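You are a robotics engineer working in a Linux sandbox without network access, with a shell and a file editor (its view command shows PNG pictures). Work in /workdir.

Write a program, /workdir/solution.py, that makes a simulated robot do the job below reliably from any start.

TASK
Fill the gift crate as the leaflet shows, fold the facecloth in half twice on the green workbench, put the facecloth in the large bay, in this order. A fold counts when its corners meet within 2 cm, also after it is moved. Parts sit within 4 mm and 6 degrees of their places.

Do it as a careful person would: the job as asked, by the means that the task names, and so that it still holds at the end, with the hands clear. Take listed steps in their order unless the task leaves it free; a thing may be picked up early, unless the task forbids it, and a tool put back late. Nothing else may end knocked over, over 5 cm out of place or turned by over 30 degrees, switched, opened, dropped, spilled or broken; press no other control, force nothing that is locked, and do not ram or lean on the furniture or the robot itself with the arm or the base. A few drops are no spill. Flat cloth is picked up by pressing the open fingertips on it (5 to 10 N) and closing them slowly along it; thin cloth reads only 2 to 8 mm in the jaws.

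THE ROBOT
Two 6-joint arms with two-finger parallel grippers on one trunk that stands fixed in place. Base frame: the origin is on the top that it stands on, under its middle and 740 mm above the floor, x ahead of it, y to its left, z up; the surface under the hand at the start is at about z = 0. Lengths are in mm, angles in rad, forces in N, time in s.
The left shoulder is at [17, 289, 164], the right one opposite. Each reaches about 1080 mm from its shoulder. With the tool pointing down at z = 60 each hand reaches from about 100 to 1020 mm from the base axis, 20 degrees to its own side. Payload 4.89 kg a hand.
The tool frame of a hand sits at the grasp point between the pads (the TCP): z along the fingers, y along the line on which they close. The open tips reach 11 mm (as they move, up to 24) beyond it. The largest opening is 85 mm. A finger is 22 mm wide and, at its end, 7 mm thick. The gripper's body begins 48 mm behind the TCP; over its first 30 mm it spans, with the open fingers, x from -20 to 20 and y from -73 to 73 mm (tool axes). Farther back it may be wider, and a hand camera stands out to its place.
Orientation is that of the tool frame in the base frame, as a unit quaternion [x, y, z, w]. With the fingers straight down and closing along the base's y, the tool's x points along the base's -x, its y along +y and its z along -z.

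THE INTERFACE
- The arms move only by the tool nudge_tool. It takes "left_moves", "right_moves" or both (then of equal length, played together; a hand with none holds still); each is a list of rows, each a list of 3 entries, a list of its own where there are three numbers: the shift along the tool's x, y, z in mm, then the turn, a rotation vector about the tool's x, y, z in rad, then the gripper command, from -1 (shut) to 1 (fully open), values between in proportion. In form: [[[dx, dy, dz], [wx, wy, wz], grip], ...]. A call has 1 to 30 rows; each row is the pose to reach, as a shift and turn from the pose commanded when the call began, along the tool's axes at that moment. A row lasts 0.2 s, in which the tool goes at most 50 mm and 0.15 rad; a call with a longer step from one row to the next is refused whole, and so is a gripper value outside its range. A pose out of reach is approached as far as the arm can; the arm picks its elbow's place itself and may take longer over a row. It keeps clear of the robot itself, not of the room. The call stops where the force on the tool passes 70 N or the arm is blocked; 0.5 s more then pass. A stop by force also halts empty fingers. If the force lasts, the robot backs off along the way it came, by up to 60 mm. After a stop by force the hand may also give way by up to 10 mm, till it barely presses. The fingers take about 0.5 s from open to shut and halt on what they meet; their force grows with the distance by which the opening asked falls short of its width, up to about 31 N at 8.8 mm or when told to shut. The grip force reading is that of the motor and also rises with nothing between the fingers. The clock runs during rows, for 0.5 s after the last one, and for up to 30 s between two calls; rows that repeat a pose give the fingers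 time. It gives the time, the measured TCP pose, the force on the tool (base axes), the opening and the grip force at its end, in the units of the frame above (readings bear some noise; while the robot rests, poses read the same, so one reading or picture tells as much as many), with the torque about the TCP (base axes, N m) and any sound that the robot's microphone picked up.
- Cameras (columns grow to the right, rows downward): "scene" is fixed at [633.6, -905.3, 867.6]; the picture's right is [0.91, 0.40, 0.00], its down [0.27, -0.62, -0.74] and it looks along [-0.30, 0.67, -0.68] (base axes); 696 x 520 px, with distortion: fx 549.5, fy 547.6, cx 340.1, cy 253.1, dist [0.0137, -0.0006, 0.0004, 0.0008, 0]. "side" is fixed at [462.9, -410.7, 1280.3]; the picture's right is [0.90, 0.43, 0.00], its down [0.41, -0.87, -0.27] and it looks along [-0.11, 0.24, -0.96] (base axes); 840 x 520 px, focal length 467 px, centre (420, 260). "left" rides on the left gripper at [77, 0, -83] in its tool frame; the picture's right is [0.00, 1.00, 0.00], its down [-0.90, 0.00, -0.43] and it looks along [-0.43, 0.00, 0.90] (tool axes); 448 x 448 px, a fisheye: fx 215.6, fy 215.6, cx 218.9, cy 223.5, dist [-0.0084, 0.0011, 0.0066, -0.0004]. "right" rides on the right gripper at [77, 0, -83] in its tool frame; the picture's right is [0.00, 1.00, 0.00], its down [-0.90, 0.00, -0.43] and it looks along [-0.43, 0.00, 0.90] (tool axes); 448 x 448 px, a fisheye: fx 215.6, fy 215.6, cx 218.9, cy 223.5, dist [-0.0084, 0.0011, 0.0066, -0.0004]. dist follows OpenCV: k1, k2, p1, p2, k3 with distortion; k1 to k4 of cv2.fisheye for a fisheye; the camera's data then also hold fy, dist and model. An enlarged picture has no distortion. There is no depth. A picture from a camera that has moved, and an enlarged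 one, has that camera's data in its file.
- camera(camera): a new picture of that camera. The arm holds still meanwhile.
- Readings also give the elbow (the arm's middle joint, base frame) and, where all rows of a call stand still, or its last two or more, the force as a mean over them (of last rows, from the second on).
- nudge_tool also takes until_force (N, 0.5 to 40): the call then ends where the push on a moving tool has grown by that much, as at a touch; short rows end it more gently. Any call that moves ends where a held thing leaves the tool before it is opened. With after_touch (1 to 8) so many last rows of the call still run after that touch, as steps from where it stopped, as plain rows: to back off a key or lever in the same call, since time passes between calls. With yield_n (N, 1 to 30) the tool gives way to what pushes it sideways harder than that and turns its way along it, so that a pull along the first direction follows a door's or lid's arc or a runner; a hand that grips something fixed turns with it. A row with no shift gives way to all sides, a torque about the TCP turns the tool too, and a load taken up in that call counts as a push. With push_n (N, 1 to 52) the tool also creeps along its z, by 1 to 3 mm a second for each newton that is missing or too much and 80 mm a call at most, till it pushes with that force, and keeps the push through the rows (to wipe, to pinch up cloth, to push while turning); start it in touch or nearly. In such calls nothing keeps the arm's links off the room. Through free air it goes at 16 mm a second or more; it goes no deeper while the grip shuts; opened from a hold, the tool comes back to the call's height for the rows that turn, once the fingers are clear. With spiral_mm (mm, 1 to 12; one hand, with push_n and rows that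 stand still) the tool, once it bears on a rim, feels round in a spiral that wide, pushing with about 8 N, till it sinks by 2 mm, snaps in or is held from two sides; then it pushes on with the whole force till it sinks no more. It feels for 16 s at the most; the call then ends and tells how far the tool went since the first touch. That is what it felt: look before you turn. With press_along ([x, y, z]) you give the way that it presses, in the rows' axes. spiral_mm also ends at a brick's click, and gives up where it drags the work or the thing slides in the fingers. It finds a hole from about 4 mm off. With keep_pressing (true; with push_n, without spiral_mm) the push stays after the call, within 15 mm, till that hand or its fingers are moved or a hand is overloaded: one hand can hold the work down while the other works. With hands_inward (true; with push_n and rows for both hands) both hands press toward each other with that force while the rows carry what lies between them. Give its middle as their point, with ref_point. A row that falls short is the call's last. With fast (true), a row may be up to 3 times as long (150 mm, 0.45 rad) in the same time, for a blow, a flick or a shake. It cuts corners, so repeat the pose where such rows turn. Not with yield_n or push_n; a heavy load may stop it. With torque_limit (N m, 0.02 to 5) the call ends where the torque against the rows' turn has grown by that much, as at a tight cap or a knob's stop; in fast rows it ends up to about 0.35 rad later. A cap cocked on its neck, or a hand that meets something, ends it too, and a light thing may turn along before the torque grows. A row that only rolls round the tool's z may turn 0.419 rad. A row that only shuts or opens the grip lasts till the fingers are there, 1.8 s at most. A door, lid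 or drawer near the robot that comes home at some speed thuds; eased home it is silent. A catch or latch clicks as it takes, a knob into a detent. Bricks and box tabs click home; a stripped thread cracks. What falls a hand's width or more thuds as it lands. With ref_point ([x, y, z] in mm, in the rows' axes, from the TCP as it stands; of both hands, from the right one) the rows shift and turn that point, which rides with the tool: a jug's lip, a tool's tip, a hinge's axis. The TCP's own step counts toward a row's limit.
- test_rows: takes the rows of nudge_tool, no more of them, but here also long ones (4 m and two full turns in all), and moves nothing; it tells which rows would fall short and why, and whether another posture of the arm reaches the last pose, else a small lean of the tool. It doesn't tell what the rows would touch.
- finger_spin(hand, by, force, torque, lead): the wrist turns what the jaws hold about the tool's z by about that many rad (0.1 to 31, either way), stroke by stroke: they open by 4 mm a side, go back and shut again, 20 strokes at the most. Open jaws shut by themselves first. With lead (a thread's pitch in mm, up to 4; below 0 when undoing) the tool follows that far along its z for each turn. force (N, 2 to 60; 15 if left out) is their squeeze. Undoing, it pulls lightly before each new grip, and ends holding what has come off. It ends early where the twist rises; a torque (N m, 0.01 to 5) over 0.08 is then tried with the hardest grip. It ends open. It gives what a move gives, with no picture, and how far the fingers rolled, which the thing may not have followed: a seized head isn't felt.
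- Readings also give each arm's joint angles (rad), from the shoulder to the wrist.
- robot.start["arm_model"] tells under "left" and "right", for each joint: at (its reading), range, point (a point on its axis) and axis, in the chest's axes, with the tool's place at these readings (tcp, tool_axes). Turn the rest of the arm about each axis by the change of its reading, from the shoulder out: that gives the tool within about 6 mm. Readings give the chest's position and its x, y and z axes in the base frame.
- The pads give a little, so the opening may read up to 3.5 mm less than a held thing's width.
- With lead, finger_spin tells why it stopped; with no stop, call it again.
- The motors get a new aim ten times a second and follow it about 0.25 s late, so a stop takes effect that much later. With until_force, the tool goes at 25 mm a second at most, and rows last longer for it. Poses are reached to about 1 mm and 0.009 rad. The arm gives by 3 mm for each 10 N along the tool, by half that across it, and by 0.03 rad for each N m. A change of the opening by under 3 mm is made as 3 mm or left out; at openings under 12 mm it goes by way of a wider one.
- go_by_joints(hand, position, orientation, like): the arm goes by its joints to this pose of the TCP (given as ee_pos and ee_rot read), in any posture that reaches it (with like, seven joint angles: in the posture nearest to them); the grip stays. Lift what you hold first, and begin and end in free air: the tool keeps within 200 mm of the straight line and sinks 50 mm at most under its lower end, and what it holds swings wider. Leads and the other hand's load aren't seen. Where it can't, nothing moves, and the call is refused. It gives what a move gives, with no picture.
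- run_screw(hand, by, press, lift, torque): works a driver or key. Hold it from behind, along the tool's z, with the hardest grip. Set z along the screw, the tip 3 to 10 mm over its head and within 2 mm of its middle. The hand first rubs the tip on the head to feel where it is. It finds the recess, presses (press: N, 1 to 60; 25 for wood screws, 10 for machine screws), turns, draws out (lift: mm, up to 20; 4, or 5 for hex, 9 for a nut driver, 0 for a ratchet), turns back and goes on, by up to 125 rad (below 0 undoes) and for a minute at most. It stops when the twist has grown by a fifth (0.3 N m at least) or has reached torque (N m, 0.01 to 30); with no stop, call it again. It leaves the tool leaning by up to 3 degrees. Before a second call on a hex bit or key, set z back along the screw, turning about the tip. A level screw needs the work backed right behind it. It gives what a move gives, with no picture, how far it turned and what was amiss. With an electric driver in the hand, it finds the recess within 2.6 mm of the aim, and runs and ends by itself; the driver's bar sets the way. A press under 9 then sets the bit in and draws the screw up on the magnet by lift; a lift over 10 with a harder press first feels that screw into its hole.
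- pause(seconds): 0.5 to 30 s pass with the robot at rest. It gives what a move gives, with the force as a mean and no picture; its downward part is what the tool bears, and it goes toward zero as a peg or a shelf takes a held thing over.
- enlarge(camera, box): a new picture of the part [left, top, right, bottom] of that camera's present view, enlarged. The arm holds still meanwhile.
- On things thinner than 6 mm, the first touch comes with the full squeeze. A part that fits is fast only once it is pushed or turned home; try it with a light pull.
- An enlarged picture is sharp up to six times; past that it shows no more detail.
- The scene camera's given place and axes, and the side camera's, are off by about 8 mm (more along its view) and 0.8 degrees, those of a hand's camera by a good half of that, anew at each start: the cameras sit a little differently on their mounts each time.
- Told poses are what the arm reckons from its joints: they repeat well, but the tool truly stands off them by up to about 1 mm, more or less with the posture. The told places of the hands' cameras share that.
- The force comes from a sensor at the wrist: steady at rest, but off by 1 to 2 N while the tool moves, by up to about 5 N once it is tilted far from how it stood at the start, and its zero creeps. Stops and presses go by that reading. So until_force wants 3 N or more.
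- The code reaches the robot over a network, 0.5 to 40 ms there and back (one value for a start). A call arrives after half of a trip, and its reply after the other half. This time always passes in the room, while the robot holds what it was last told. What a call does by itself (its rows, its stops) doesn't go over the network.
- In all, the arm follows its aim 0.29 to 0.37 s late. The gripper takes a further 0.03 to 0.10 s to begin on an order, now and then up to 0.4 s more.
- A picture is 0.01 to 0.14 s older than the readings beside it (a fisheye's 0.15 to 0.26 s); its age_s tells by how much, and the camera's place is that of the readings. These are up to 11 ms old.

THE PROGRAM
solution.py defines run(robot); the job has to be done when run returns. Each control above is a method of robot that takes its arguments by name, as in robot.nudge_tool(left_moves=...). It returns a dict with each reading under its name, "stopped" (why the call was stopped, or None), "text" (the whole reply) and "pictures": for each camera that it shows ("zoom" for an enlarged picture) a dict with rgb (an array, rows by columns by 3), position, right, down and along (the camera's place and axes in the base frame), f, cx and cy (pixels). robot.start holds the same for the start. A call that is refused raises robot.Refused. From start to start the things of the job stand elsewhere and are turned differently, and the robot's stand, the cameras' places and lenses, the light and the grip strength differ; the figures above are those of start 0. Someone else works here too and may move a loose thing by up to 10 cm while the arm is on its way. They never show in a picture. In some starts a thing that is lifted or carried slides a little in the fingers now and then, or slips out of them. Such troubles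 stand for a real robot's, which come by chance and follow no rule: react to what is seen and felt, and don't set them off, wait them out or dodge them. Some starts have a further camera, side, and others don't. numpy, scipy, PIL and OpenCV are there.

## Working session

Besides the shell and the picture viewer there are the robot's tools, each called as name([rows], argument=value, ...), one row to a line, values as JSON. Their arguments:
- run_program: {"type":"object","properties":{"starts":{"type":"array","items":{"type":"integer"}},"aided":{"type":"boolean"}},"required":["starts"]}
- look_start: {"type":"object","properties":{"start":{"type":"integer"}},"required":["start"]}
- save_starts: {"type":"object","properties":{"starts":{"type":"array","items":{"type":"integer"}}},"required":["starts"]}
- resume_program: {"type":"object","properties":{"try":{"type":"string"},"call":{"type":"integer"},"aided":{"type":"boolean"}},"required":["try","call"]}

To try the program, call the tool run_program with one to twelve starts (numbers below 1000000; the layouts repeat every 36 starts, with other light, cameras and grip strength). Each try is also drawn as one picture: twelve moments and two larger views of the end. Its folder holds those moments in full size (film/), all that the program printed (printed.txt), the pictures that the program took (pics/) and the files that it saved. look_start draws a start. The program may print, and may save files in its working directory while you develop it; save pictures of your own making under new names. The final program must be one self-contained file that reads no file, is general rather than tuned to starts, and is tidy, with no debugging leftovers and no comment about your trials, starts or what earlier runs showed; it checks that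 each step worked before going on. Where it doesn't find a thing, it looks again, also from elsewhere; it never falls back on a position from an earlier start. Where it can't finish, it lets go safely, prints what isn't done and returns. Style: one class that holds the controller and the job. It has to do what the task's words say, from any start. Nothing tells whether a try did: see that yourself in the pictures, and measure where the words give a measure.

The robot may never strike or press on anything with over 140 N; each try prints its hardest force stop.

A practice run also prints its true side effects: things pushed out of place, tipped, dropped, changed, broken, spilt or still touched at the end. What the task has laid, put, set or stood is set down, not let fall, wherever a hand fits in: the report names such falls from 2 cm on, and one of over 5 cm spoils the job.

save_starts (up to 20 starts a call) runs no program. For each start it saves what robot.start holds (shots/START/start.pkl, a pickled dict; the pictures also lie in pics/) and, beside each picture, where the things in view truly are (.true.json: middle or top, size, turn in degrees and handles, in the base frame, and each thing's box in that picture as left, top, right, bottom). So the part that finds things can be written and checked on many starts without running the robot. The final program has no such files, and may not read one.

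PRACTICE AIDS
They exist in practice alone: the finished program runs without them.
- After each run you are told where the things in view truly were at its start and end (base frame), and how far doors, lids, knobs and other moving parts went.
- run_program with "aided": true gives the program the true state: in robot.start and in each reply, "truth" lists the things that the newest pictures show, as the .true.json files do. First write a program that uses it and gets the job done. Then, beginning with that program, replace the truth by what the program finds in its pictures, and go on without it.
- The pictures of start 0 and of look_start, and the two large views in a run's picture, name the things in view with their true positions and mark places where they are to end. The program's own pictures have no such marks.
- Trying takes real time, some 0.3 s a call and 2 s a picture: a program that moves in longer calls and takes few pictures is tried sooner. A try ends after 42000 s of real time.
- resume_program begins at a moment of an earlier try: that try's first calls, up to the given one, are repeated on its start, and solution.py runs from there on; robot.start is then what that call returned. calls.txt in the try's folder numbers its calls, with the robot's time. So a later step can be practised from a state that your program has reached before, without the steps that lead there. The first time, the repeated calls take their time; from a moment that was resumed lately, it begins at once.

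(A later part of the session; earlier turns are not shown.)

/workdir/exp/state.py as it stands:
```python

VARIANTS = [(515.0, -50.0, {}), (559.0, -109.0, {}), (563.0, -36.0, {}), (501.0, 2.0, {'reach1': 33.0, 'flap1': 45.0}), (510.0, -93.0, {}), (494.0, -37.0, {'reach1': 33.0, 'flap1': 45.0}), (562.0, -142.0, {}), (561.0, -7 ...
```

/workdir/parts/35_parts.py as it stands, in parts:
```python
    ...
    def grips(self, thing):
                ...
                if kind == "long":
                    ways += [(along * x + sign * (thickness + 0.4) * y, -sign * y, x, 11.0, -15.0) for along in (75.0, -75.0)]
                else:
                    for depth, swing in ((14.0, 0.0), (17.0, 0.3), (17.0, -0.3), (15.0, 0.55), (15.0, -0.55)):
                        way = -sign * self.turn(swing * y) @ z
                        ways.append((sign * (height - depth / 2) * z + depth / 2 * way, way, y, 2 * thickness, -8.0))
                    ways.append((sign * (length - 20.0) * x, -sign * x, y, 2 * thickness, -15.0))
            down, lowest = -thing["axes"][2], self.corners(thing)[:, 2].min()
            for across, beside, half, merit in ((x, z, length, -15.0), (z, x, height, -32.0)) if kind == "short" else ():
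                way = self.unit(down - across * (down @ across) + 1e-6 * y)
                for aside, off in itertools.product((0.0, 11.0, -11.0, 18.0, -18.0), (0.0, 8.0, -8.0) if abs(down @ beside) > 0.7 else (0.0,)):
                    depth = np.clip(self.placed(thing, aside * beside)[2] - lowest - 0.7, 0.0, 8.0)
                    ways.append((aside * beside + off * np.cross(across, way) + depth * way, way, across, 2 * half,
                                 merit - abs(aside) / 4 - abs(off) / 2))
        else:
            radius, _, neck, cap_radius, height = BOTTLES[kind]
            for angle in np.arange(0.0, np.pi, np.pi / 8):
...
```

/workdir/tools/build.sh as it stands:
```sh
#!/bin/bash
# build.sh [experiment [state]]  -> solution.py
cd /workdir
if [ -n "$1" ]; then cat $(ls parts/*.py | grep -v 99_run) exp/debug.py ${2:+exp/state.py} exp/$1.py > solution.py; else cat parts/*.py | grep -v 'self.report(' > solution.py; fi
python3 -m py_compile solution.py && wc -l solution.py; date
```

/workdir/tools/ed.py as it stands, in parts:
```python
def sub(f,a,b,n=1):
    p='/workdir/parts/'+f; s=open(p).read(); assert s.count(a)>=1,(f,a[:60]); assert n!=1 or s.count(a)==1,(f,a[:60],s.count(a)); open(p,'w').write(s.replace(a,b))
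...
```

```bash
cd /workdir/tools; python3 - <<'EOF'
from ed import *
sub('35_parts.py', "((x, z, length, -15.0), (z, x, height, -32.0))", "((x, z, length, -40.0 if abs(down @ z) > 0.95 else -15.0), (z, x, height, -32.0))")
EOF
./build.sh; python3 t_c.py 13 18 24; cat ../exp/d10.py ../exp/debug.py
```

```text
2641 solution.py
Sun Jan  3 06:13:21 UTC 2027
13 | cal 5 | direct | swung | parks 1 | 8s
18 | cal 5 | short room 2 | ho purple z200 | parks 4 | 10s
24 | cal 5 | swung | parks 1 | 9s

class Ex(Cl):
    drop = -1; until = 1e9
    def seat(s, hand, step, way):
        first = step not in s.dropped; s.dropped.add(step); s.drop = -1
        if first and s.flat and step[0] == 'short' and step[2] < 0:
            C = s.things['crate']; g = s.goal(step); A = C['axes'] @ s.turn([-0.5, 0, 0]); foot = s.placed(C, [-97, step[2] - (41 if step[2] > -70 else 43), 8])
            base = s.seating_pose(hand, step, way); T = s.carried(hand, base)
            pose = s.holding_pose(hand, foot + 18 * A[:, 2], A @ C['axes'].T @ T['axes'])
            s.travel(hand, s.shifted(pose, 70 * UP)); s.move(hand, pose, step=4.0, until_force=5.0); s.let_go(hand, 5.0, 70.0)
            log('DROP', 'short', s.pose(hand)[:3], 'rel', 'flat'); raise RuntimeError('scripted')
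        if first and s.rng.random() < {'short': 0.8, 'long': 0.4}.get(step[0], 0.4): s.drop = int(s.rng.choice([0, 0, 1, 1, 2]))
        super().seat(hand, step, way)
    def call(s, name, **a):
        if s.now['time_s'] > s.until: s.until = 1e9; raise TimeoutError('slow')
        h = next((h for h in HANDS if s.held[h] and h + '_moves' in a), None)
        if s.drop >= 0 and name == 'nudge_tool' and h and s.stack[-1] == 'seat':
            s.drop -= 1
            if s.drop < 0:
                rows = a[h + '_moves']; k = int(s.rng.integers(0, len(rows))); rows = [list(r) for r in rows[:k + 2]]
                for r in rows[k:]: r[2] = 2 * (s.held[h]['width'] + 25) / 85 - 1
                super().call(name, **{h + '_moves': rows}); log('DROP', s.held[h]['kind'], s.pose(h)[:3], 'rel', (s.pose(h)[:3] - s.things['crate']['place']) @ s.things['crate']['axes'])
                r = super().call(name, **{h + '_moves': [[[0, 0, 0], [0, 0, 0], -1]]})
                s.now['stopped'] = 'scripted'; return dict(r, stopped='scripted')
        return super().call(name, **a)
    def fill(s):
        step = s.next_step(); t = s.now['time_s']; s.until = t + 750
        try: super().fill(); log('FILLED', step[0], s.now['time_s'] - t); s.until = 1e9
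        except (RuntimeError, TimeoutError):
            log('FAILED', step[0], s.now['time_s'] - t); s.until = 1e9; raise TimeoutError('give up')
    def stow_cloth(s): pass
    def return_leaflet(s): pass
def run(robot):
    k = int(abs(robot.start['left_ee_pos'][0]) * 10)
    s = Ex(robot); s.dropped = set(); s.rng = np.random.default_rng(k); s.flat = k % 3 == 0; log('FLAT', s.flat)
    try: s.run()
    except Exception: log(traceback.format_exc())
    log('END', s.calls, s.now['time_s'])


import pickle, builtins, traceback, time, functools
_f = open('log.txt', 'w') if __name__ != 'solution' else None
def fmt(x):
    if isinstance(x, (np.ndarray, float, np.floating)): return np.round(x, 2).tolist()
    if isinstance(x, dict) and 'place' in x and 'kind' in x:
        return '%s@%s z%s yaw%.1f sup%.2f' % (x['kind'], np.round(x['place'], 1).tolist(), np.round(x['axes'][:, 2], 3).tolist(), np.degrees(np.arctan2(x['axes'][1, 0], x['axes'][0, 0])), x['support'])
    if isinstance(x, (list, tuple)) and len(x) < 8: return [fmt(y) for y in x]
    if isinstance(x, (str, int, bool, type(None), np.bool_)): return x
    return '..'
def log(*a): builtins.print(*[fmt(x) for x in a], file=_f, flush=True)
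def print(*a): log('PRINT', *[str(x) for x in a], *([traceback.format_exc()] if a[0].startswith(('Stopped', 'While')) else []))
class Dbg(Job):
    def __init__(s, robot):
        s.n = 0; s.calls = 0; s.truth = robot.start.get('truth'); s.tag = ''; s.depth = 0; s.stack = []
        super().__init__(robot)
        pickle.dump(robot.start, open('start.pkl', 'wb'))
    @classmethod
    def resume(cls, robot):
        import base64, zlib
        _, STATE, par = min(STATES, key=lambda v: abs(v[0] - robot.start['time_s'])); globals().update(par); log('PARAM', str(par))
        s = cls.__new__(cls); s.__dict__.update(pickle.loads(zlib.decompress(base64.b64decode(STATE))))
        s.robot = robot; s.n = 0; s.truth = robot.start.get('truth'); s.tag = ''; s.depth = 0; s.stack = []
        s.now.update(robot.start)
        return s
    def call(s, name, **a):
        r = super().call(name, **a); s.calls += 1
        if r.get('truth'): s.truth = r['truth']
        if r['stopped']: log('  ' * s.depth, 'STOP', s.calls, r['stopped'][r['stopped'].find(':') + 1:][:50], *[x for h in HANDS if h + '_moves' in a for x in (s.pose(h), r[h + '_force'])])
        for l in r['text'].split('\n'):
            if 'reach' in l and name == 'nudge_tool': log('SHORT', s.calls, l[:260], s.pose('left'), s.pose('right'))
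            if 'sound' in l or 'hear' in l or 'thud' in l: log('SOUND', s.calls, l)
        return r
    def th(s, name):
        T = (s.truth['things'] if isinstance(s.truth, dict) else s.truth) or []
        return [t for t in T if name in t['name']]
    def look(s, hand, points=None, margin=0.0):
        v = super().look(hand, points, margin); s.n += 1
        v['id'] = s.n
        pickle.dump(dict(v, truth=s.truth, mount=dict(s.mount), gain=dict(s.gain), call=s.calls, tag=s.tag or '/'.join(s.stack), things=dict(s.things), held={h: s.held[h] and dict(s.held[h]) for h in HANDS}, seated=list(s.seated), now={k: x for k, x in s.now.items() if k not in ('pictures', 'truth')}), open('v%03d.pkl' % s.n, 'wb'))
        return v
    def note(s, name, thing):
        if thing and not (s.stack and s.stack[-1] in ('make_room', 'slide_leaflet')):
            T = sorted(s.th(thing['kind']), key=lambda t: np.linalg.norm(np.array(t['centre']) - thing['place']))[:1]
            log('  ' * s.depth, 'note v%d' % s.n, name, thing, *['TRUE %s yaw %s tilt %s' % (t['centre'], t.get('yaw'), t.get('tilt')) for t in T])
        super().note(name, thing)
    def note_carried(s, hand, thing):
        T = sorted(s.th(thing['kind']), key=lambda t: np.linalg.norm(np.array(t['centre']) - thing['place']))[:1]
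        log('  ' * s.depth, 'carried v%d' % s.n, thing, 'moved', thing['place'] - s.carried(hand)['place'], 'gap', s.opening(hand), *['TRUE %s yaw %s tilt %s' % (t['centre'], t.get('yaw'), t.get('tilt')) for t in T])
        super().note_carried(hand, thing)
    def set_gap(s, hands, gap, rows=1, **o):
        r = super().set_gap(hands, gap, rows, **o)
        if gap > 0 and getattr(s, 'snaps', 0) and rows > 2: s.snap('open')
        if gap == 0: log('  ' * s.depth, 'shut', *[x for h in ([hands] if isinstance(hands, str) else hands) for x in (s.pose(h), s.opening(h), r[h + '_force'])])
        return r
    def show(s, h, *a): log(s.calls, s.now['time_s'], *a, h, s.pose(h), s.now[h + '_force'], s.opening(h), s.now[h + '_grip_force'])
    def save(s):
        pickle.dump({k: ({a: x for a, x in v.items() if a not in ('pictures', 'truth')} if k == 'now' else v) for k, v in s.__dict__.items() if k not in ('robot', 'start', 'n', 'calls', 'truth', 'tag', 'depth', 'stack')}, open('state%03d.pkl' % s.calls, 'wb'))
def traced(name):
    f = getattr(Job, name)
    def g(s, *a, **k):
        log('  ' * s.depth + '>', name, 'call', s.calls, 't', s.now['time_s'], *a, *([s.pose(a[0]), s.now[a[0] + '_torque']] if name in ('lower', 'rub') else [])); s.depth += 1; s.stack.append(name)
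        if s.depth == 1: s.save()
        try:
            r = f(s, *a, **k)
            if r is not None: log('  ' * s.depth + '=', r)
            return r
        finally: s.depth -= 1; s.stack.pop()
    setattr(Dbg, name, g)
for _n in 'overview calibrate measure_leaflet survey add_parts back_out inspect clear_round drag dig_out set_down make_room slide_leaflet fill pick lift take hand_over seat lower rub withdraw in_place find_crate_again'.split():
    if hasattr(Job, _n): traced(_n)

class Cl(Dbg):
    k = 0; snaps = False; until = 1e9; folds = 0; packets = 0
    def snap(s, tag):
        if s.snaps:
            for h in HANDS:
                p, A = s.tool(h)
                if p[2] > 130 or s.parked(h): continue
                v = Job.look(s, h, [p + 10 * A[:, 2], p + 70 * A[:, 2]], 45.0); s.k += 1; cv2.imwrite('hand%02d_%s%s.jpg' % (s.k, h[0], tag), v['rgb'][:, :, ::-1])
            s.cl('snap ' + tag)
    def own(s):
        return next((t['own_corners'] for t in s.th('facecloth') if 'own_corners' in t), None)
    def cl(s, tag):
        for t in s.th('facecloth'): log('CLOTH', tag, 'v%d' % s.n, 'call', s.calls, 't', s.now['time_s'], str(np.array(t['own_corners']).astype(int).tolist()).replace(' ', ''), t['lies_open'], t['top_z'])
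        for t in s.th('leaflet'):
            if np.linalg.norm(np.subtract(getattr(s, 'leaf', t['centre']), t['centre'])) > 2: log('LEAFLET MOVED', s.leaf, t['centre'])
            s.leaf = t['centre']
    def lead(s, stances, step=22.0):
        super().lead(stances, step); log('  lead', s.calls, *[x for h in stances[0] for x in (s.pose(h), s.now[h + '_force'], s.opening(h))])
        if s.gap['left'] < 30: s.snap('lead')
    def work_jaws(s, hands, *a, **k):
        super().work_jaws(hands, *a, **k); log('  jaws', s.calls, *[x for h in hands for x in (s.pose(h), s.now[h + '_force'], s.opening(h))])
    def see_cloth(s, *a, **k):
        if s.now['time_s'] > s.until: raise TimeoutError('time')
        o = super().see_cloth(*a, **k); s.cl('see'); Q, fill = s.rectangle(o); log('RECT', Q[:, :2].round(), np.linalg.norm(Q - np.roll(Q, -1, 0), axis=1), fill, s.share(o)); s.save(); return o
    def report(s, kind, *a):
        import json
        log('REPORT', json.dumps(dict(kind=kind, v=s.n, call=s.calls, t=s.now['time_s'], own=s.own(), data=a, P={k: globals()[k] for k in s.shown}, yaw=s.bearing(s.things['crate']['axes'][:, 0])), default=lambda x: np.round(x, 1).tolist()))
    shown = ()
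    def make_room_to_fold(s): super().make_room_to_fold(); log('LANE', s.lane, s.strips); s.leaf = None; del s.leaf
    def spread(s, pairs, peel): log('STAGE', 'peel' if peel else 'spread', s.calls); super().spread(pairs, peel)
    def tug(s, ways): log('STAGE', 'tug', s.calls); super().tug(ways)
    def first_fold(s, Q): log('STAGE fold1', s.calls); s.folds += 1; return super().first_fold(Q)
    def second_fold(s, Q): log('STAGE fold2', s.calls); s.packets += 1; return super().second_fold(Q)
    def put_away(s, Q): log('STAGE away', s.calls); super().put_away(Q)
    def in_reach(s, st):
        r = super().in_reach(st)
        if not r: log('PRINT out of reach')
        return r
```

```bash
cd /workdir; cat parts/90_job.py parts/99_run.py parts/30_scene.py
```

```text
    # ------------------------------------------------------------------ the job

    def prepare(self):
        """Set the cameras right and learn where everything is."""
        for hand in HANDS:
            self.balance(self.as_view(self.start["pictures"][hand], hand))
        self.right_arms()
        self.overview(["crate", "leaflet"])
        self.calibrate("left")
        self.measure_leaflet("left")
        if self.leaflet_home is None:
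            self.leaflet_home = self.spot(self.things["leaflet"])
        reaches = ([-97.0, 100.0, 60.0], [20.0, 0.0, 190.0], [100.0, -250.0, 30.0], [60.0, -400.0, 30.0])
        self.make_room([("right", self.at(self.things["crate"]["place"] + reach)) for reach in reaches], ["left"])
        self.park("left")
        self.calibrate("right")

    def fill_crate(self):
        self.survey(dropped=bool(self.tried))
        self.note_board()
        self.make_room_to_pick(self.loose())
        for _ in range(2 * len(STEPS)):
            if len(self.seated) == len(STEPS):
                return
            self.fill()
        raise RuntimeError("parts had to be taken out again too often")

    def stow_cloth(self):
        """Fold the cloth and put it into the large bay; if it does not lie neatly there, it is folded anew."""
        self.insist(self.make_room_to_fold)
        for allowed in (21.5, 23.0, 26.0, 40.0):
            corners = self.fold_cloth()
            try:
                if self.place_cloth(corners, allowed):
                    return
            except RuntimeError as trouble:
                print("Trying again:", trouble)
        raise RuntimeError("the facecloth does not lie folded in the large bay")

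    def insist(self, step):
        """Do a step; if it goes wrong, it is begun anew, twice at the most."""
        for _ in range(2):
            try:
                return step()
            except RuntimeError as trouble:
                self.recover(trouble)
        return step()

    def empty_hands(self):
        for hand in HANDS:
            if self.held[hand]:
                self.set_down(hand)
        if self.lane is not None:
            self.let_cloth_go()

    def park_both(self):
        for hand in HANDS:
            self.park(hand)

    def run(self):
        """Do the steps in their order as far as they can be done, tidy up and say what is left."""
        left = ["fill the crate", "fold the facecloth and put it in the large bay"]
        try:
            self.insist(self.prepare)
            self.insist(self.fill_crate)
            left.pop(0)
            self.stow_cloth()
            left.pop(0)
        except Exception as trouble:
            print("Stopped:", trouble)
        for tidy in (self.empty_hands, self.return_leaflet, self.park_both):
            try:
                self.insist(tidy)
            except Exception as trouble:
                print("While tidying up:", trouble)
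        print("Not done: " + "; ".join(left) if left else "The job is done.")


def run(robot):
    Job(robot).run()

    # ------------------------------------------------------------------ knowing the scene

    def surface(self, kind):
        """Points all over a thing, in its own frame."""
        def grid(*spans):
            return np.array(list(itertools.product(*spans)))

        if kind == "crate":
            points = grid(np.linspace(-1.0, 1.0, 43), np.linspace(-1.0, 1.0, 44), (10.0, 25.0, CRATE_RIM)) * [*CRATE_HALF[:2], 1.0]
            ribs = grid([9.0 - CRATE_HALF[0]], [step[2] + side for step in STEPS[1:5] for side in (-5.0, 5.0)], (10.0, 25.0))
            return np.r_[points[np.any(np.abs(points[:, :2]) > np.array(CRATE_HALF[:2]) - 7.0, axis=1)], ribs]
        if kind == "leaflet":
            return np.array([[x, y, z] for x, z in np.linspace(*LEAFLET_FACE, 21) for y in np.linspace(-LEAFLET_HALF, LEAFLET_HALF, 29)])
        if kind in DIVIDERS:
            length, thickness, height = DIVIDERS[kind]
            return grid(np.linspace(-length, length, int(length / 3)), (-thickness, thickness), np.linspace(-height, height, 5))
        radius, shoulder, neck, cap_radius, height = BOTTLES[kind]
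        levels = np.linspace(0.0, height, 14)
        return self.rings(zip(levels - height / 2, np.interp(levels, (shoulder, neck), (radius, cap_radius))))[::2]

    def note(self, name, thing):
        """Remember where a thing is, or with None that it is there no more."""
        if thing is None:
            self.things.pop(name, None)
            self.obstacles.pop(name, None)
            return
        self.things[name] = thing
        self.obstacles[name] = self.placed(thing, self.surface(thing["kind"]))
        if name == "crate":
            for step in self.seated:
                self.obstacles[step] = self.placed(self.goal(step), self.surface(step[0]))

    def goal(self, step, lift=0.0):
        """A part at its place in the crate, or so much above it."""
        kind, x, y, yaw = step
        half_height = DIVIDERS[kind][2] if kind in DIVIDERS else BOTTLES[kind][4] / 2
        crate = self.things["crate"]
        return self.thing(kind, self.placed(crate, [x, y, CRATE_FLOOR + half_height + lift]), crate["axes"] @ self.turn(UP * yaw))

    @staticmethod
    def patch(middle, half_x, half_y):
        return np.array([[x, y, 0.0] for x in (-half_x, 0.0, half_x) for y in (-half_y, 0.0, half_y)]) + middle

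    def levelled(self, thing):
        """A crate or leaflet set flat on the bench."""
        return dict(thing, place=thing["place"] * [1.0, 1.0, 0.0], axes=self.turn(UP * self.bearing(thing["axes"][:, 0])))

    def rim(self):
        return self.placed(self.things["crate"], self.patch(UP * CRATE_RIM, *CRATE_HALF[:2]))

    def widen_bench(self, view):
        """Add what a view shows of the green top to the known outline of the bench."""
        green = cv2.morphologyEx((self.shade(view, "bench") > 0.5).astype(np.uint8), cv2.MORPH_OPEN, np.ones((5, 5)))
        for contour in sorted(cv2.findContours(green, cv2.RETR_EXTERNAL, cv2.CHAIN_APPROX_SIMPLE)[0], key=cv2.contourArea)[-1:]:
            points = self.on_level(view, contour[:, 0], 0.0)[:, :2]
            points = np.r_[self.bench, points[np.abs(points).max(axis=1) < 900.0]].astype(np.float32)
            self.bench = cv2.convexHull(points)[:, 0]

    def bench_room(self, points):
        """How far the outermost of these points lies inside the edge of the bench."""
        return min(cv2.pointPolygonTest(self.bench, point[:2], True) for point in np.atleast_2d(points).tolist())

    def overview(self, names):
        """Find the crate, the leaflet or both from high above, from one place after another."""
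        finders = {name: find for name, find in (("crate", self.find_crate), ("leaflet", self.find_leaflet)) if name in names}
        for hand, eye in (("left", (490.0, 120.0)), ("left", (600.0, -20.0)), ("right", (520.0, -250.0)), ("left", (450.0, 300.0))):
            if self.held[hand]:
                continue
            pose = self.pose(hand)
            self.move(hand, self.at(pose, max(pose[2], 430.0), pose[5]))
            self.travel(hand, self.over(hand, eye, 540.0, 0.0, 0.3), gap=FULL_GAP)
            view = self.look(hand)
            self.balance(view)
            self.widen_bench(view)
            for name in list(finders):
                thing = finders[name]([view])
                if thing["support"] > 0.45:
                    self.note(name, thing)
                    del finders[name]
            if not finders:
                return
        raise RuntimeError(f"the {next(iter(finders))} was not found")

    def find_crate_again(self, hand):
        eyes = [self.things["crate"]["place"] + [30.0, y, 560.0] for y in (0.0, -80.0, 80.0)]
        for view in self.look_from(hand, eyes, self.rim(), 170.0):
            crate = self.find_crate([view])
            if crate["support"] > 0.45:
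                self.note("crate", crate)
                return
        self.overview(["crate"])

    def calibrate(self, hand):
        """Find how a hand's camera truly sits, from views of the crate that all have to agree."""
        side = 1.0 if hand == "left" else -1.0
        for _ in range(3):
            views = []
            for x, y, z, yaw in ((-30.0, 150.0, 470.0, 0.2), (70.0, -110.0, 430.0, -1.4), (20.0, 0.0, 270.0, -2.9),
                                 (10.0, 30.0, 260.0, -1.5), (0.0, 0.0, 265.0, 0.1), (10.0, 40.0, 330.0, 1.2)):
                eyes = [self.things["crate"]["place"] + [x + out, side * y, z + rise] for rise in (0.0, 50.0) for out in (0.0, 50.0)]
                views += self.look_from(hand, eyes, self.rim(), 25.0, [side * yaw, side * yaw * 0.8])
            self.mount[hand] = np.zeros(6)
            crate = self.fit(self.levelled(self.things["crate"]), views, 20.0, SLACK_LEVEL, calibrate=hand)
            if len(views) > 3 and min(self.fit(crate, [view], 1.5, SLACK_LEVEL)["support"] for view in views) > 0.5:
                self.note("crate", crate)
                return
            self.mount[hand] = np.zeros(6)
            self.find_crate_again(hand)
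        raise RuntimeError(f"the {hand} camera could not be checked against the crate")

    def measure_leaflet(self, hand):
        for reach in (20.0, None):
            leaflet = self.things["leaflet"]
            eyes = [self.placed(leaflet, [x, y, 560.0]) for x in (260.0, 340.0) for y in (0.0, 100.0, -100.0)]
            views = self.look_from(hand, eyes, self.corners(leaflet), 25.0 if reach else 130.0)
            leaflet = self.fit(leaflet, views, reach, SLACK_COARSE) if reach or not views else self.find_leaflet(views)
            if leaflet["support"] > 0.5:
                self.note("leaflet", self.levelled(self.fit(self.levelled(leaflet), views, 12.0, SLACK_LEVEL)))
                return

    def survey(self, dropped=False):
        """Find the loose parts: after a drop first in the crate; on its right from above and from the sides; then all over the bench."""
        crate_x, crate_y, _ = self.things["crate"]["place"]
        rounds = [((crate_x, 0.0), (150.0, 150.0), (("right", -90.0, -130.0, 350.0), ("right", 70.0, 0.0, 350.0), ("right", -90.0, 130.0, 350.0))),
                  ((470.0, -330.0), (290.0, 230.0), (("right", -110.0, -60.0, 540.0), ("right", 140.0, 70.0, 540.0), ("right", 90.0, -130.0, 540.0))),
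                  ((470.0, -290.0), (220.0, 170.0), (("right", 40.0, -240.0, 380.0), ("right", 210.0, -40.0, 400.0), ("right", 30.0, 210.0, 400.0))),
                  ((470.0, 0.0), (260.0, 260.0), (("right", -10.0, -100.0, 540.0), ("left", 150.0, 30.0, 540.0), ("left", -20.0, 130.0, 540.0))),
                  ((470.0, 330.0), (290.0, 230.0), (("left", -70.0, 90.0, 540.0), ("left", 140.0, -70.0, 540.0)))]
        doubted = self.loose()
        for (x, aside), halves, stations in rounds[0 if dropped else 1:]:
            middle, views = np.array([x, crate_y + aside, 0.0]), []
            for hand, *eye in stations:
                eye = middle + eye + self.chance.uniform(-20.0, 20.0, 3)
                eyes = [eye - [x, y, z] for z in (0.0, 60.0) for y in (0.0, 80.0) for x in (0.0, 60.0, -60.0)]
                views += self.look_from(hand, eyes, self.patch(middle + UP * 20.0, *halves), 20.0)
            for view in views:
                self.widen_bench(view)
            for name in [name for name in doubted if views and np.all(np.abs(self.things[name]["place"] - middle)[:2] < halves)]:
                doubted.remove(name)
                if self.fit(self.things[name], views, 4.0, SLACK_NEAR)["support"] < 0.45:
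                    self.note(name, None)
            if views:
                self.add_parts(views, dropped)
            if not self.missing():
                return

    def inspect(self, name):
        """Look at a loose part closely from three sides and find it anew. Gives the views."""
        thing, hand, views = self.things[name], self.plan_pick(name).get("hand", "right"), []
        far = 1.3 if thing["kind"] == "long" else 1.0
        for angle in np.array([-1.57, 0.0, 1.57]) + self.spot(self.things["crate"])[2]:
            eyes = [thing["place"] + far * (120.0 * self.heading(angle + swing) + UP * z) for z in (240.0, 310.0) for swing in (0.0, 0.5, -0.5, np.pi)]
            views += [self.mask(view, name) for view in self.look_from(hand, eyes, self.corners(thing), 40.0)]
        self.note(name, self.find_stray(thing["kind"], views, [thing]) if views else None)
        if name not in self.things:
            raise RuntimeError(f"the {NAMES[thing['kind']]} is no longer where it was seen")
        return views

    def note_board(self):
        """Remember the edge and the ribs of the board while the short dividers still stand in it."""
        def top(x, y, half_x, half_y, z):
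            spans = (np.linspace(-half, half, 2 + int(half / 2.5)) for half in (half_x, half_y))
            return np.array(list(itertools.product(*spans, [z]))) + [x, y, 0.0]

        places = [self.things[name]["place"] for name in self.loose("short") if not self.lies_low(self.things[name])]
        if len(places) == 4 and np.ptp(places, axis=0)[1] < 12.0:
            board = top(*BOARD, BOARD_TOP - 3.0)
            edge = board[(np.abs(board[:, :2] - BOARD[:2]) - BOARD[2:]).max(axis=1) > -12.0]
            self.obstacles["board"] = np.concatenate([edge] + [top(*rib, RIB_TOP) for rib in RIBS]) + np.mean(places, axis=0) * [1.0, 1.0, 0.0]

    def missing(self):
        """The kinds of the parts that are neither in their places nor known to lie loose."""
        kinds = [step[0] for step in STEPS if step not in self.seated]
        for name in self.loose():
            if self.things[name]["kind"] in kinds:
                kinds.remove(self.things[name]["kind"])
        return kinds

    def add_parts(self, views, dropped):
        """Note the missing parts that the views show."""
        views = [self.mask(view) for view in views]
        if any(kind in DIVIDERS for kind in self.missing()):
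            known = [self.goal(step) for step in self.seated] + [self.things[name] for name in self.loose()]
            for thing in self.find_dividers(views):
                if (thing["kind"] in self.missing() and not any(self.inside(other, thing["place"], 8.0) for other in known)
                        and (not dropped or self.agreement(thing, views) > 0.4)):
                    self.note_loose(self.settled(thing, views, 8.0))
        for kind in self.missing():
            if kind in DIVIDERS:
                views = [self.mask(view) for view in views]
            thing = self.find_stray(kind, views) if dropped or kind in BOTTLES else None
            if thing:
                self.note_loose(thing)

    def note_loose(self, thing):
        self.note(next(name for name in (f"{thing['kind']} {number}" for number in itertools.count()) if name not in self.things), thing)

    def loose(self, kind=None):
        return [name for name, thing in self.things.items()
                if name not in ("crate", "leaflet") and kind in (None, thing["kind"])]
```

```bash
cd /workdir; tools/build.sh; grep -n "accept" solution.py
```

```text
2641 solution.py
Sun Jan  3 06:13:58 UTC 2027
2464:            if last or self.share(outline) < 0.465 or not self.accept("strip", max(apart, 1.5 * strayed), allowed):
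2472:        if not self.accept("packet", cdist(points, points).max(), allowed + 13.0):
2477:    def accept(self, stage, apart, allowed):
2556:                return self.accept("bay", cdist(seen, seen).max(), allowed)
```

run_program(starts=[48,49])

```text
start 48: the program ran to its end; ended at 909 s after 546 calls; force stops 0; side effects: none; picture: runs/057_start48/film.png
truly, at the start (base frame, mm): pine gift crate middle [494.0, -37.0, 20.0], turned 90.0 degrees; long divider middle [666.0, -150.0, 18.0], turned 87.0 degrees; short divider middle [599.0, -290.0, 26.0], turned 90.0 degrees; short divider middle [533.0, -290.0, 26.0], turned 90.0 degrees; short divider middle [467.0, -290.0, 26.0], turned 90.0 degrees; short divider middle [401.0, -290.0, 26.0], turned 90.0 degrees; pink serum bottle middle [271.0, -334.0, 42.0], turned -158.0 degrees; teal toner flask middle [483.0, -362.0, 56.0], turned -149.0 degrees; orange sun lotion bottle middle [497.0, -503.0, 43.0], turned 52.0 degrees; purple night cream jar middle [222.0, -421.0, 28.0], turned -55.0 degrees; blue cleanser bottle middle [550.0, -360.0, 47.0], turned -180.0 degrees; facecloth middle [453.0, 342.0, 25.0], its own corners [[407.0, 288.0, 3.0], [499.0, 324.0, 3.0], [508.0, 479.0, 3.0], [377.0, 290.0, 3.0]], 28% lying open; green workbench top [300.0, 30.0, 0.0], turned 90.0 degrees; large bay top [521.0, -37.0, 5.0], turned 90.0 degrees; board of gift parts middle [500.0, -330.0, 8.0], turned 90.0 degrees; gift set leaflet middle [197.0, -71.0, 133.0], turned 88.0 degrees
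truly, at the end (base frame, mm): pine gift crate middle [494.0, -37.0, 20.0], turned 90.0 degrees; long divider middle [423.0, -38.0, 23.0], turned 90.0 degrees; short divider middle [396.0, 37.0, 23.0], turned -180.0 degrees; short divider middle [397.0, -13.0, 23.0], turned -180.0 degrees; short divider middle [397.0, -63.0, 23.0], turned -180.0 degrees; short divider middle [398.0, -113.0, 23.0], turned -180.0 degrees; pink serum bottle middle [398.0, -139.0, 47.0], turned -68.0 degrees; teal toner flask middle [397.0, -88.0, 53.0], turned -48.0 degrees; orange sun lotion bottle middle [397.0, -38.0, 48.0], turned 170.0 degrees; purple night cream jar middle [397.0, 12.0, 33.0], turned 39.0 degrees; blue cleanser bottle middle [397.0, 62.0, 44.0], turned -92.0 degrees; facecloth middle [523.0, -31.0, 18.0], its own corners [[452.0, 39.0, 19.0], [456.0, 39.0, 14.0], [451.0, 38.0, 8.0], [458.0, 38.0, 32.0]], 24% lying open; green workbench top [300.0, 30.0, 0.0], turned 90.0 degrees; large bay top [521.0, -37.0, 5.0], turned 90.0 degrees; board of gift parts middle [499.0, -330.0, 8.0], turned 90.0 degrees
The job is done.

start 49: the program ran to its end; ended at 1317 s after 769 calls; force stops 0; side effects: none; picture: runs/057_start49/film.png
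truly, at the start (base frame, mm): pine gift crate middle [569.0, 7.0, 20.0], turned 86.0 degrees; long divider middle [712.0, -335.0, 18.0], turned 97.0 degrees; short divider middle [649.0, -240.0, 26.0], turned 90.0 degrees; short divider middle [583.0, -240.0, 26.0], turned 90.0 degrees; short divider middle [517.0, -240.0, 26.0], turned 90.0 degrees; short divider middle [451.0, -240.0, 26.0], turned 90.0 degrees; pink serum bottle middle [358.0, -455.0, 42.0], turned -145.0 degrees; teal toner flask middle [390.0, -267.0, 48.0], turned -16.0 degrees; orange sun lotion bottle middle [353.0, -385.0, 43.0], turned -86.0 degrees; purple night cream jar middle [533.0, -386.0, 36.0], turned 26.0 degrees; blue cleanser bottle middle [600.0, -310.0, 47.0], turned -180.0 degrees; facecloth middle [558.0, 339.0, 23.0], its own corners [[534.0, 273.0, 3.0], [615.0, 329.0, 3.0], [590.0, 486.0, 3.0], [476.0, 270.0, 4.0]], 30% lying open; green workbench top [350.0, 80.0, 0.0], turned 90.0 degrees; large bay top [596.0, 5.0, 5.0], turned 86.0 degrees; board of gift parts middle [550.0, -280.0, 8.0], turned 90.0 degrees; gift set leaflet middle [232.0, -15.0, 133.0], turned 92.0 degrees
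truly, at the end (base frame, mm): pine gift crate middle [568.0, 8.0, 20.0], turned 86.0 degrees; long divider middle [496.0, 13.0, 23.0], turned -94.0 degrees; short divider middle [469.0, -10.0, 23.0], turned -4.0 degrees; short divider middle [465.0, -59.0, 23.0], turned -4.0 degrees; short divider middle [477.0, 90.0, 23.0], turned -4.0 degrees; short divider middle [473.0, 40.0, 23.0], turned -5.0 degrees; pink serum bottle middle [466.0, -85.0, 47.0], turned 6.0 degrees; teal toner flask middle [469.0, -34.0, 53.0], turned 66.0 degrees; orange sun lotion bottle middle [471.0, 15.0, 48.0], turned 26.0 degrees; purple night cream jar middle [475.0, 64.0, 33.0], turned 119.0 degrees; blue cleanser bottle middle [478.0, 115.0, 44.0], turned -93.0 degrees; facecloth middle [594.0, 15.0, 19.0], its own corners [[529.0, 91.0, 17.0], [536.0, 85.0, 13.0], [529.0, 95.0, 8.0], [534.0, 86.0, 31.0]], 25% lying open; green workbench top [350.0, 80.0, 0.0], turned 90.0 degrees; large bay top [594.0, 6.0, 5.0], turned 86.0 degrees
Trying again: the right arm was stopped: stopped in row 9 (right hand): the held thing left the tool; the commanded pose is now the measured one
Trying again: the right arm was stopped: stopped in row 22 (right hand): the held thing left the tool; the commanded pose is now the measured one
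Trying again: the fingers met something on their way to the short divider
Trying again: the other hand cannot get at the part as it was held
Trying again: the right arm was stopped: stopped in row 4 (right hand): the held thing left the tool; the commanded pose is now the measured one
The job is done.
```

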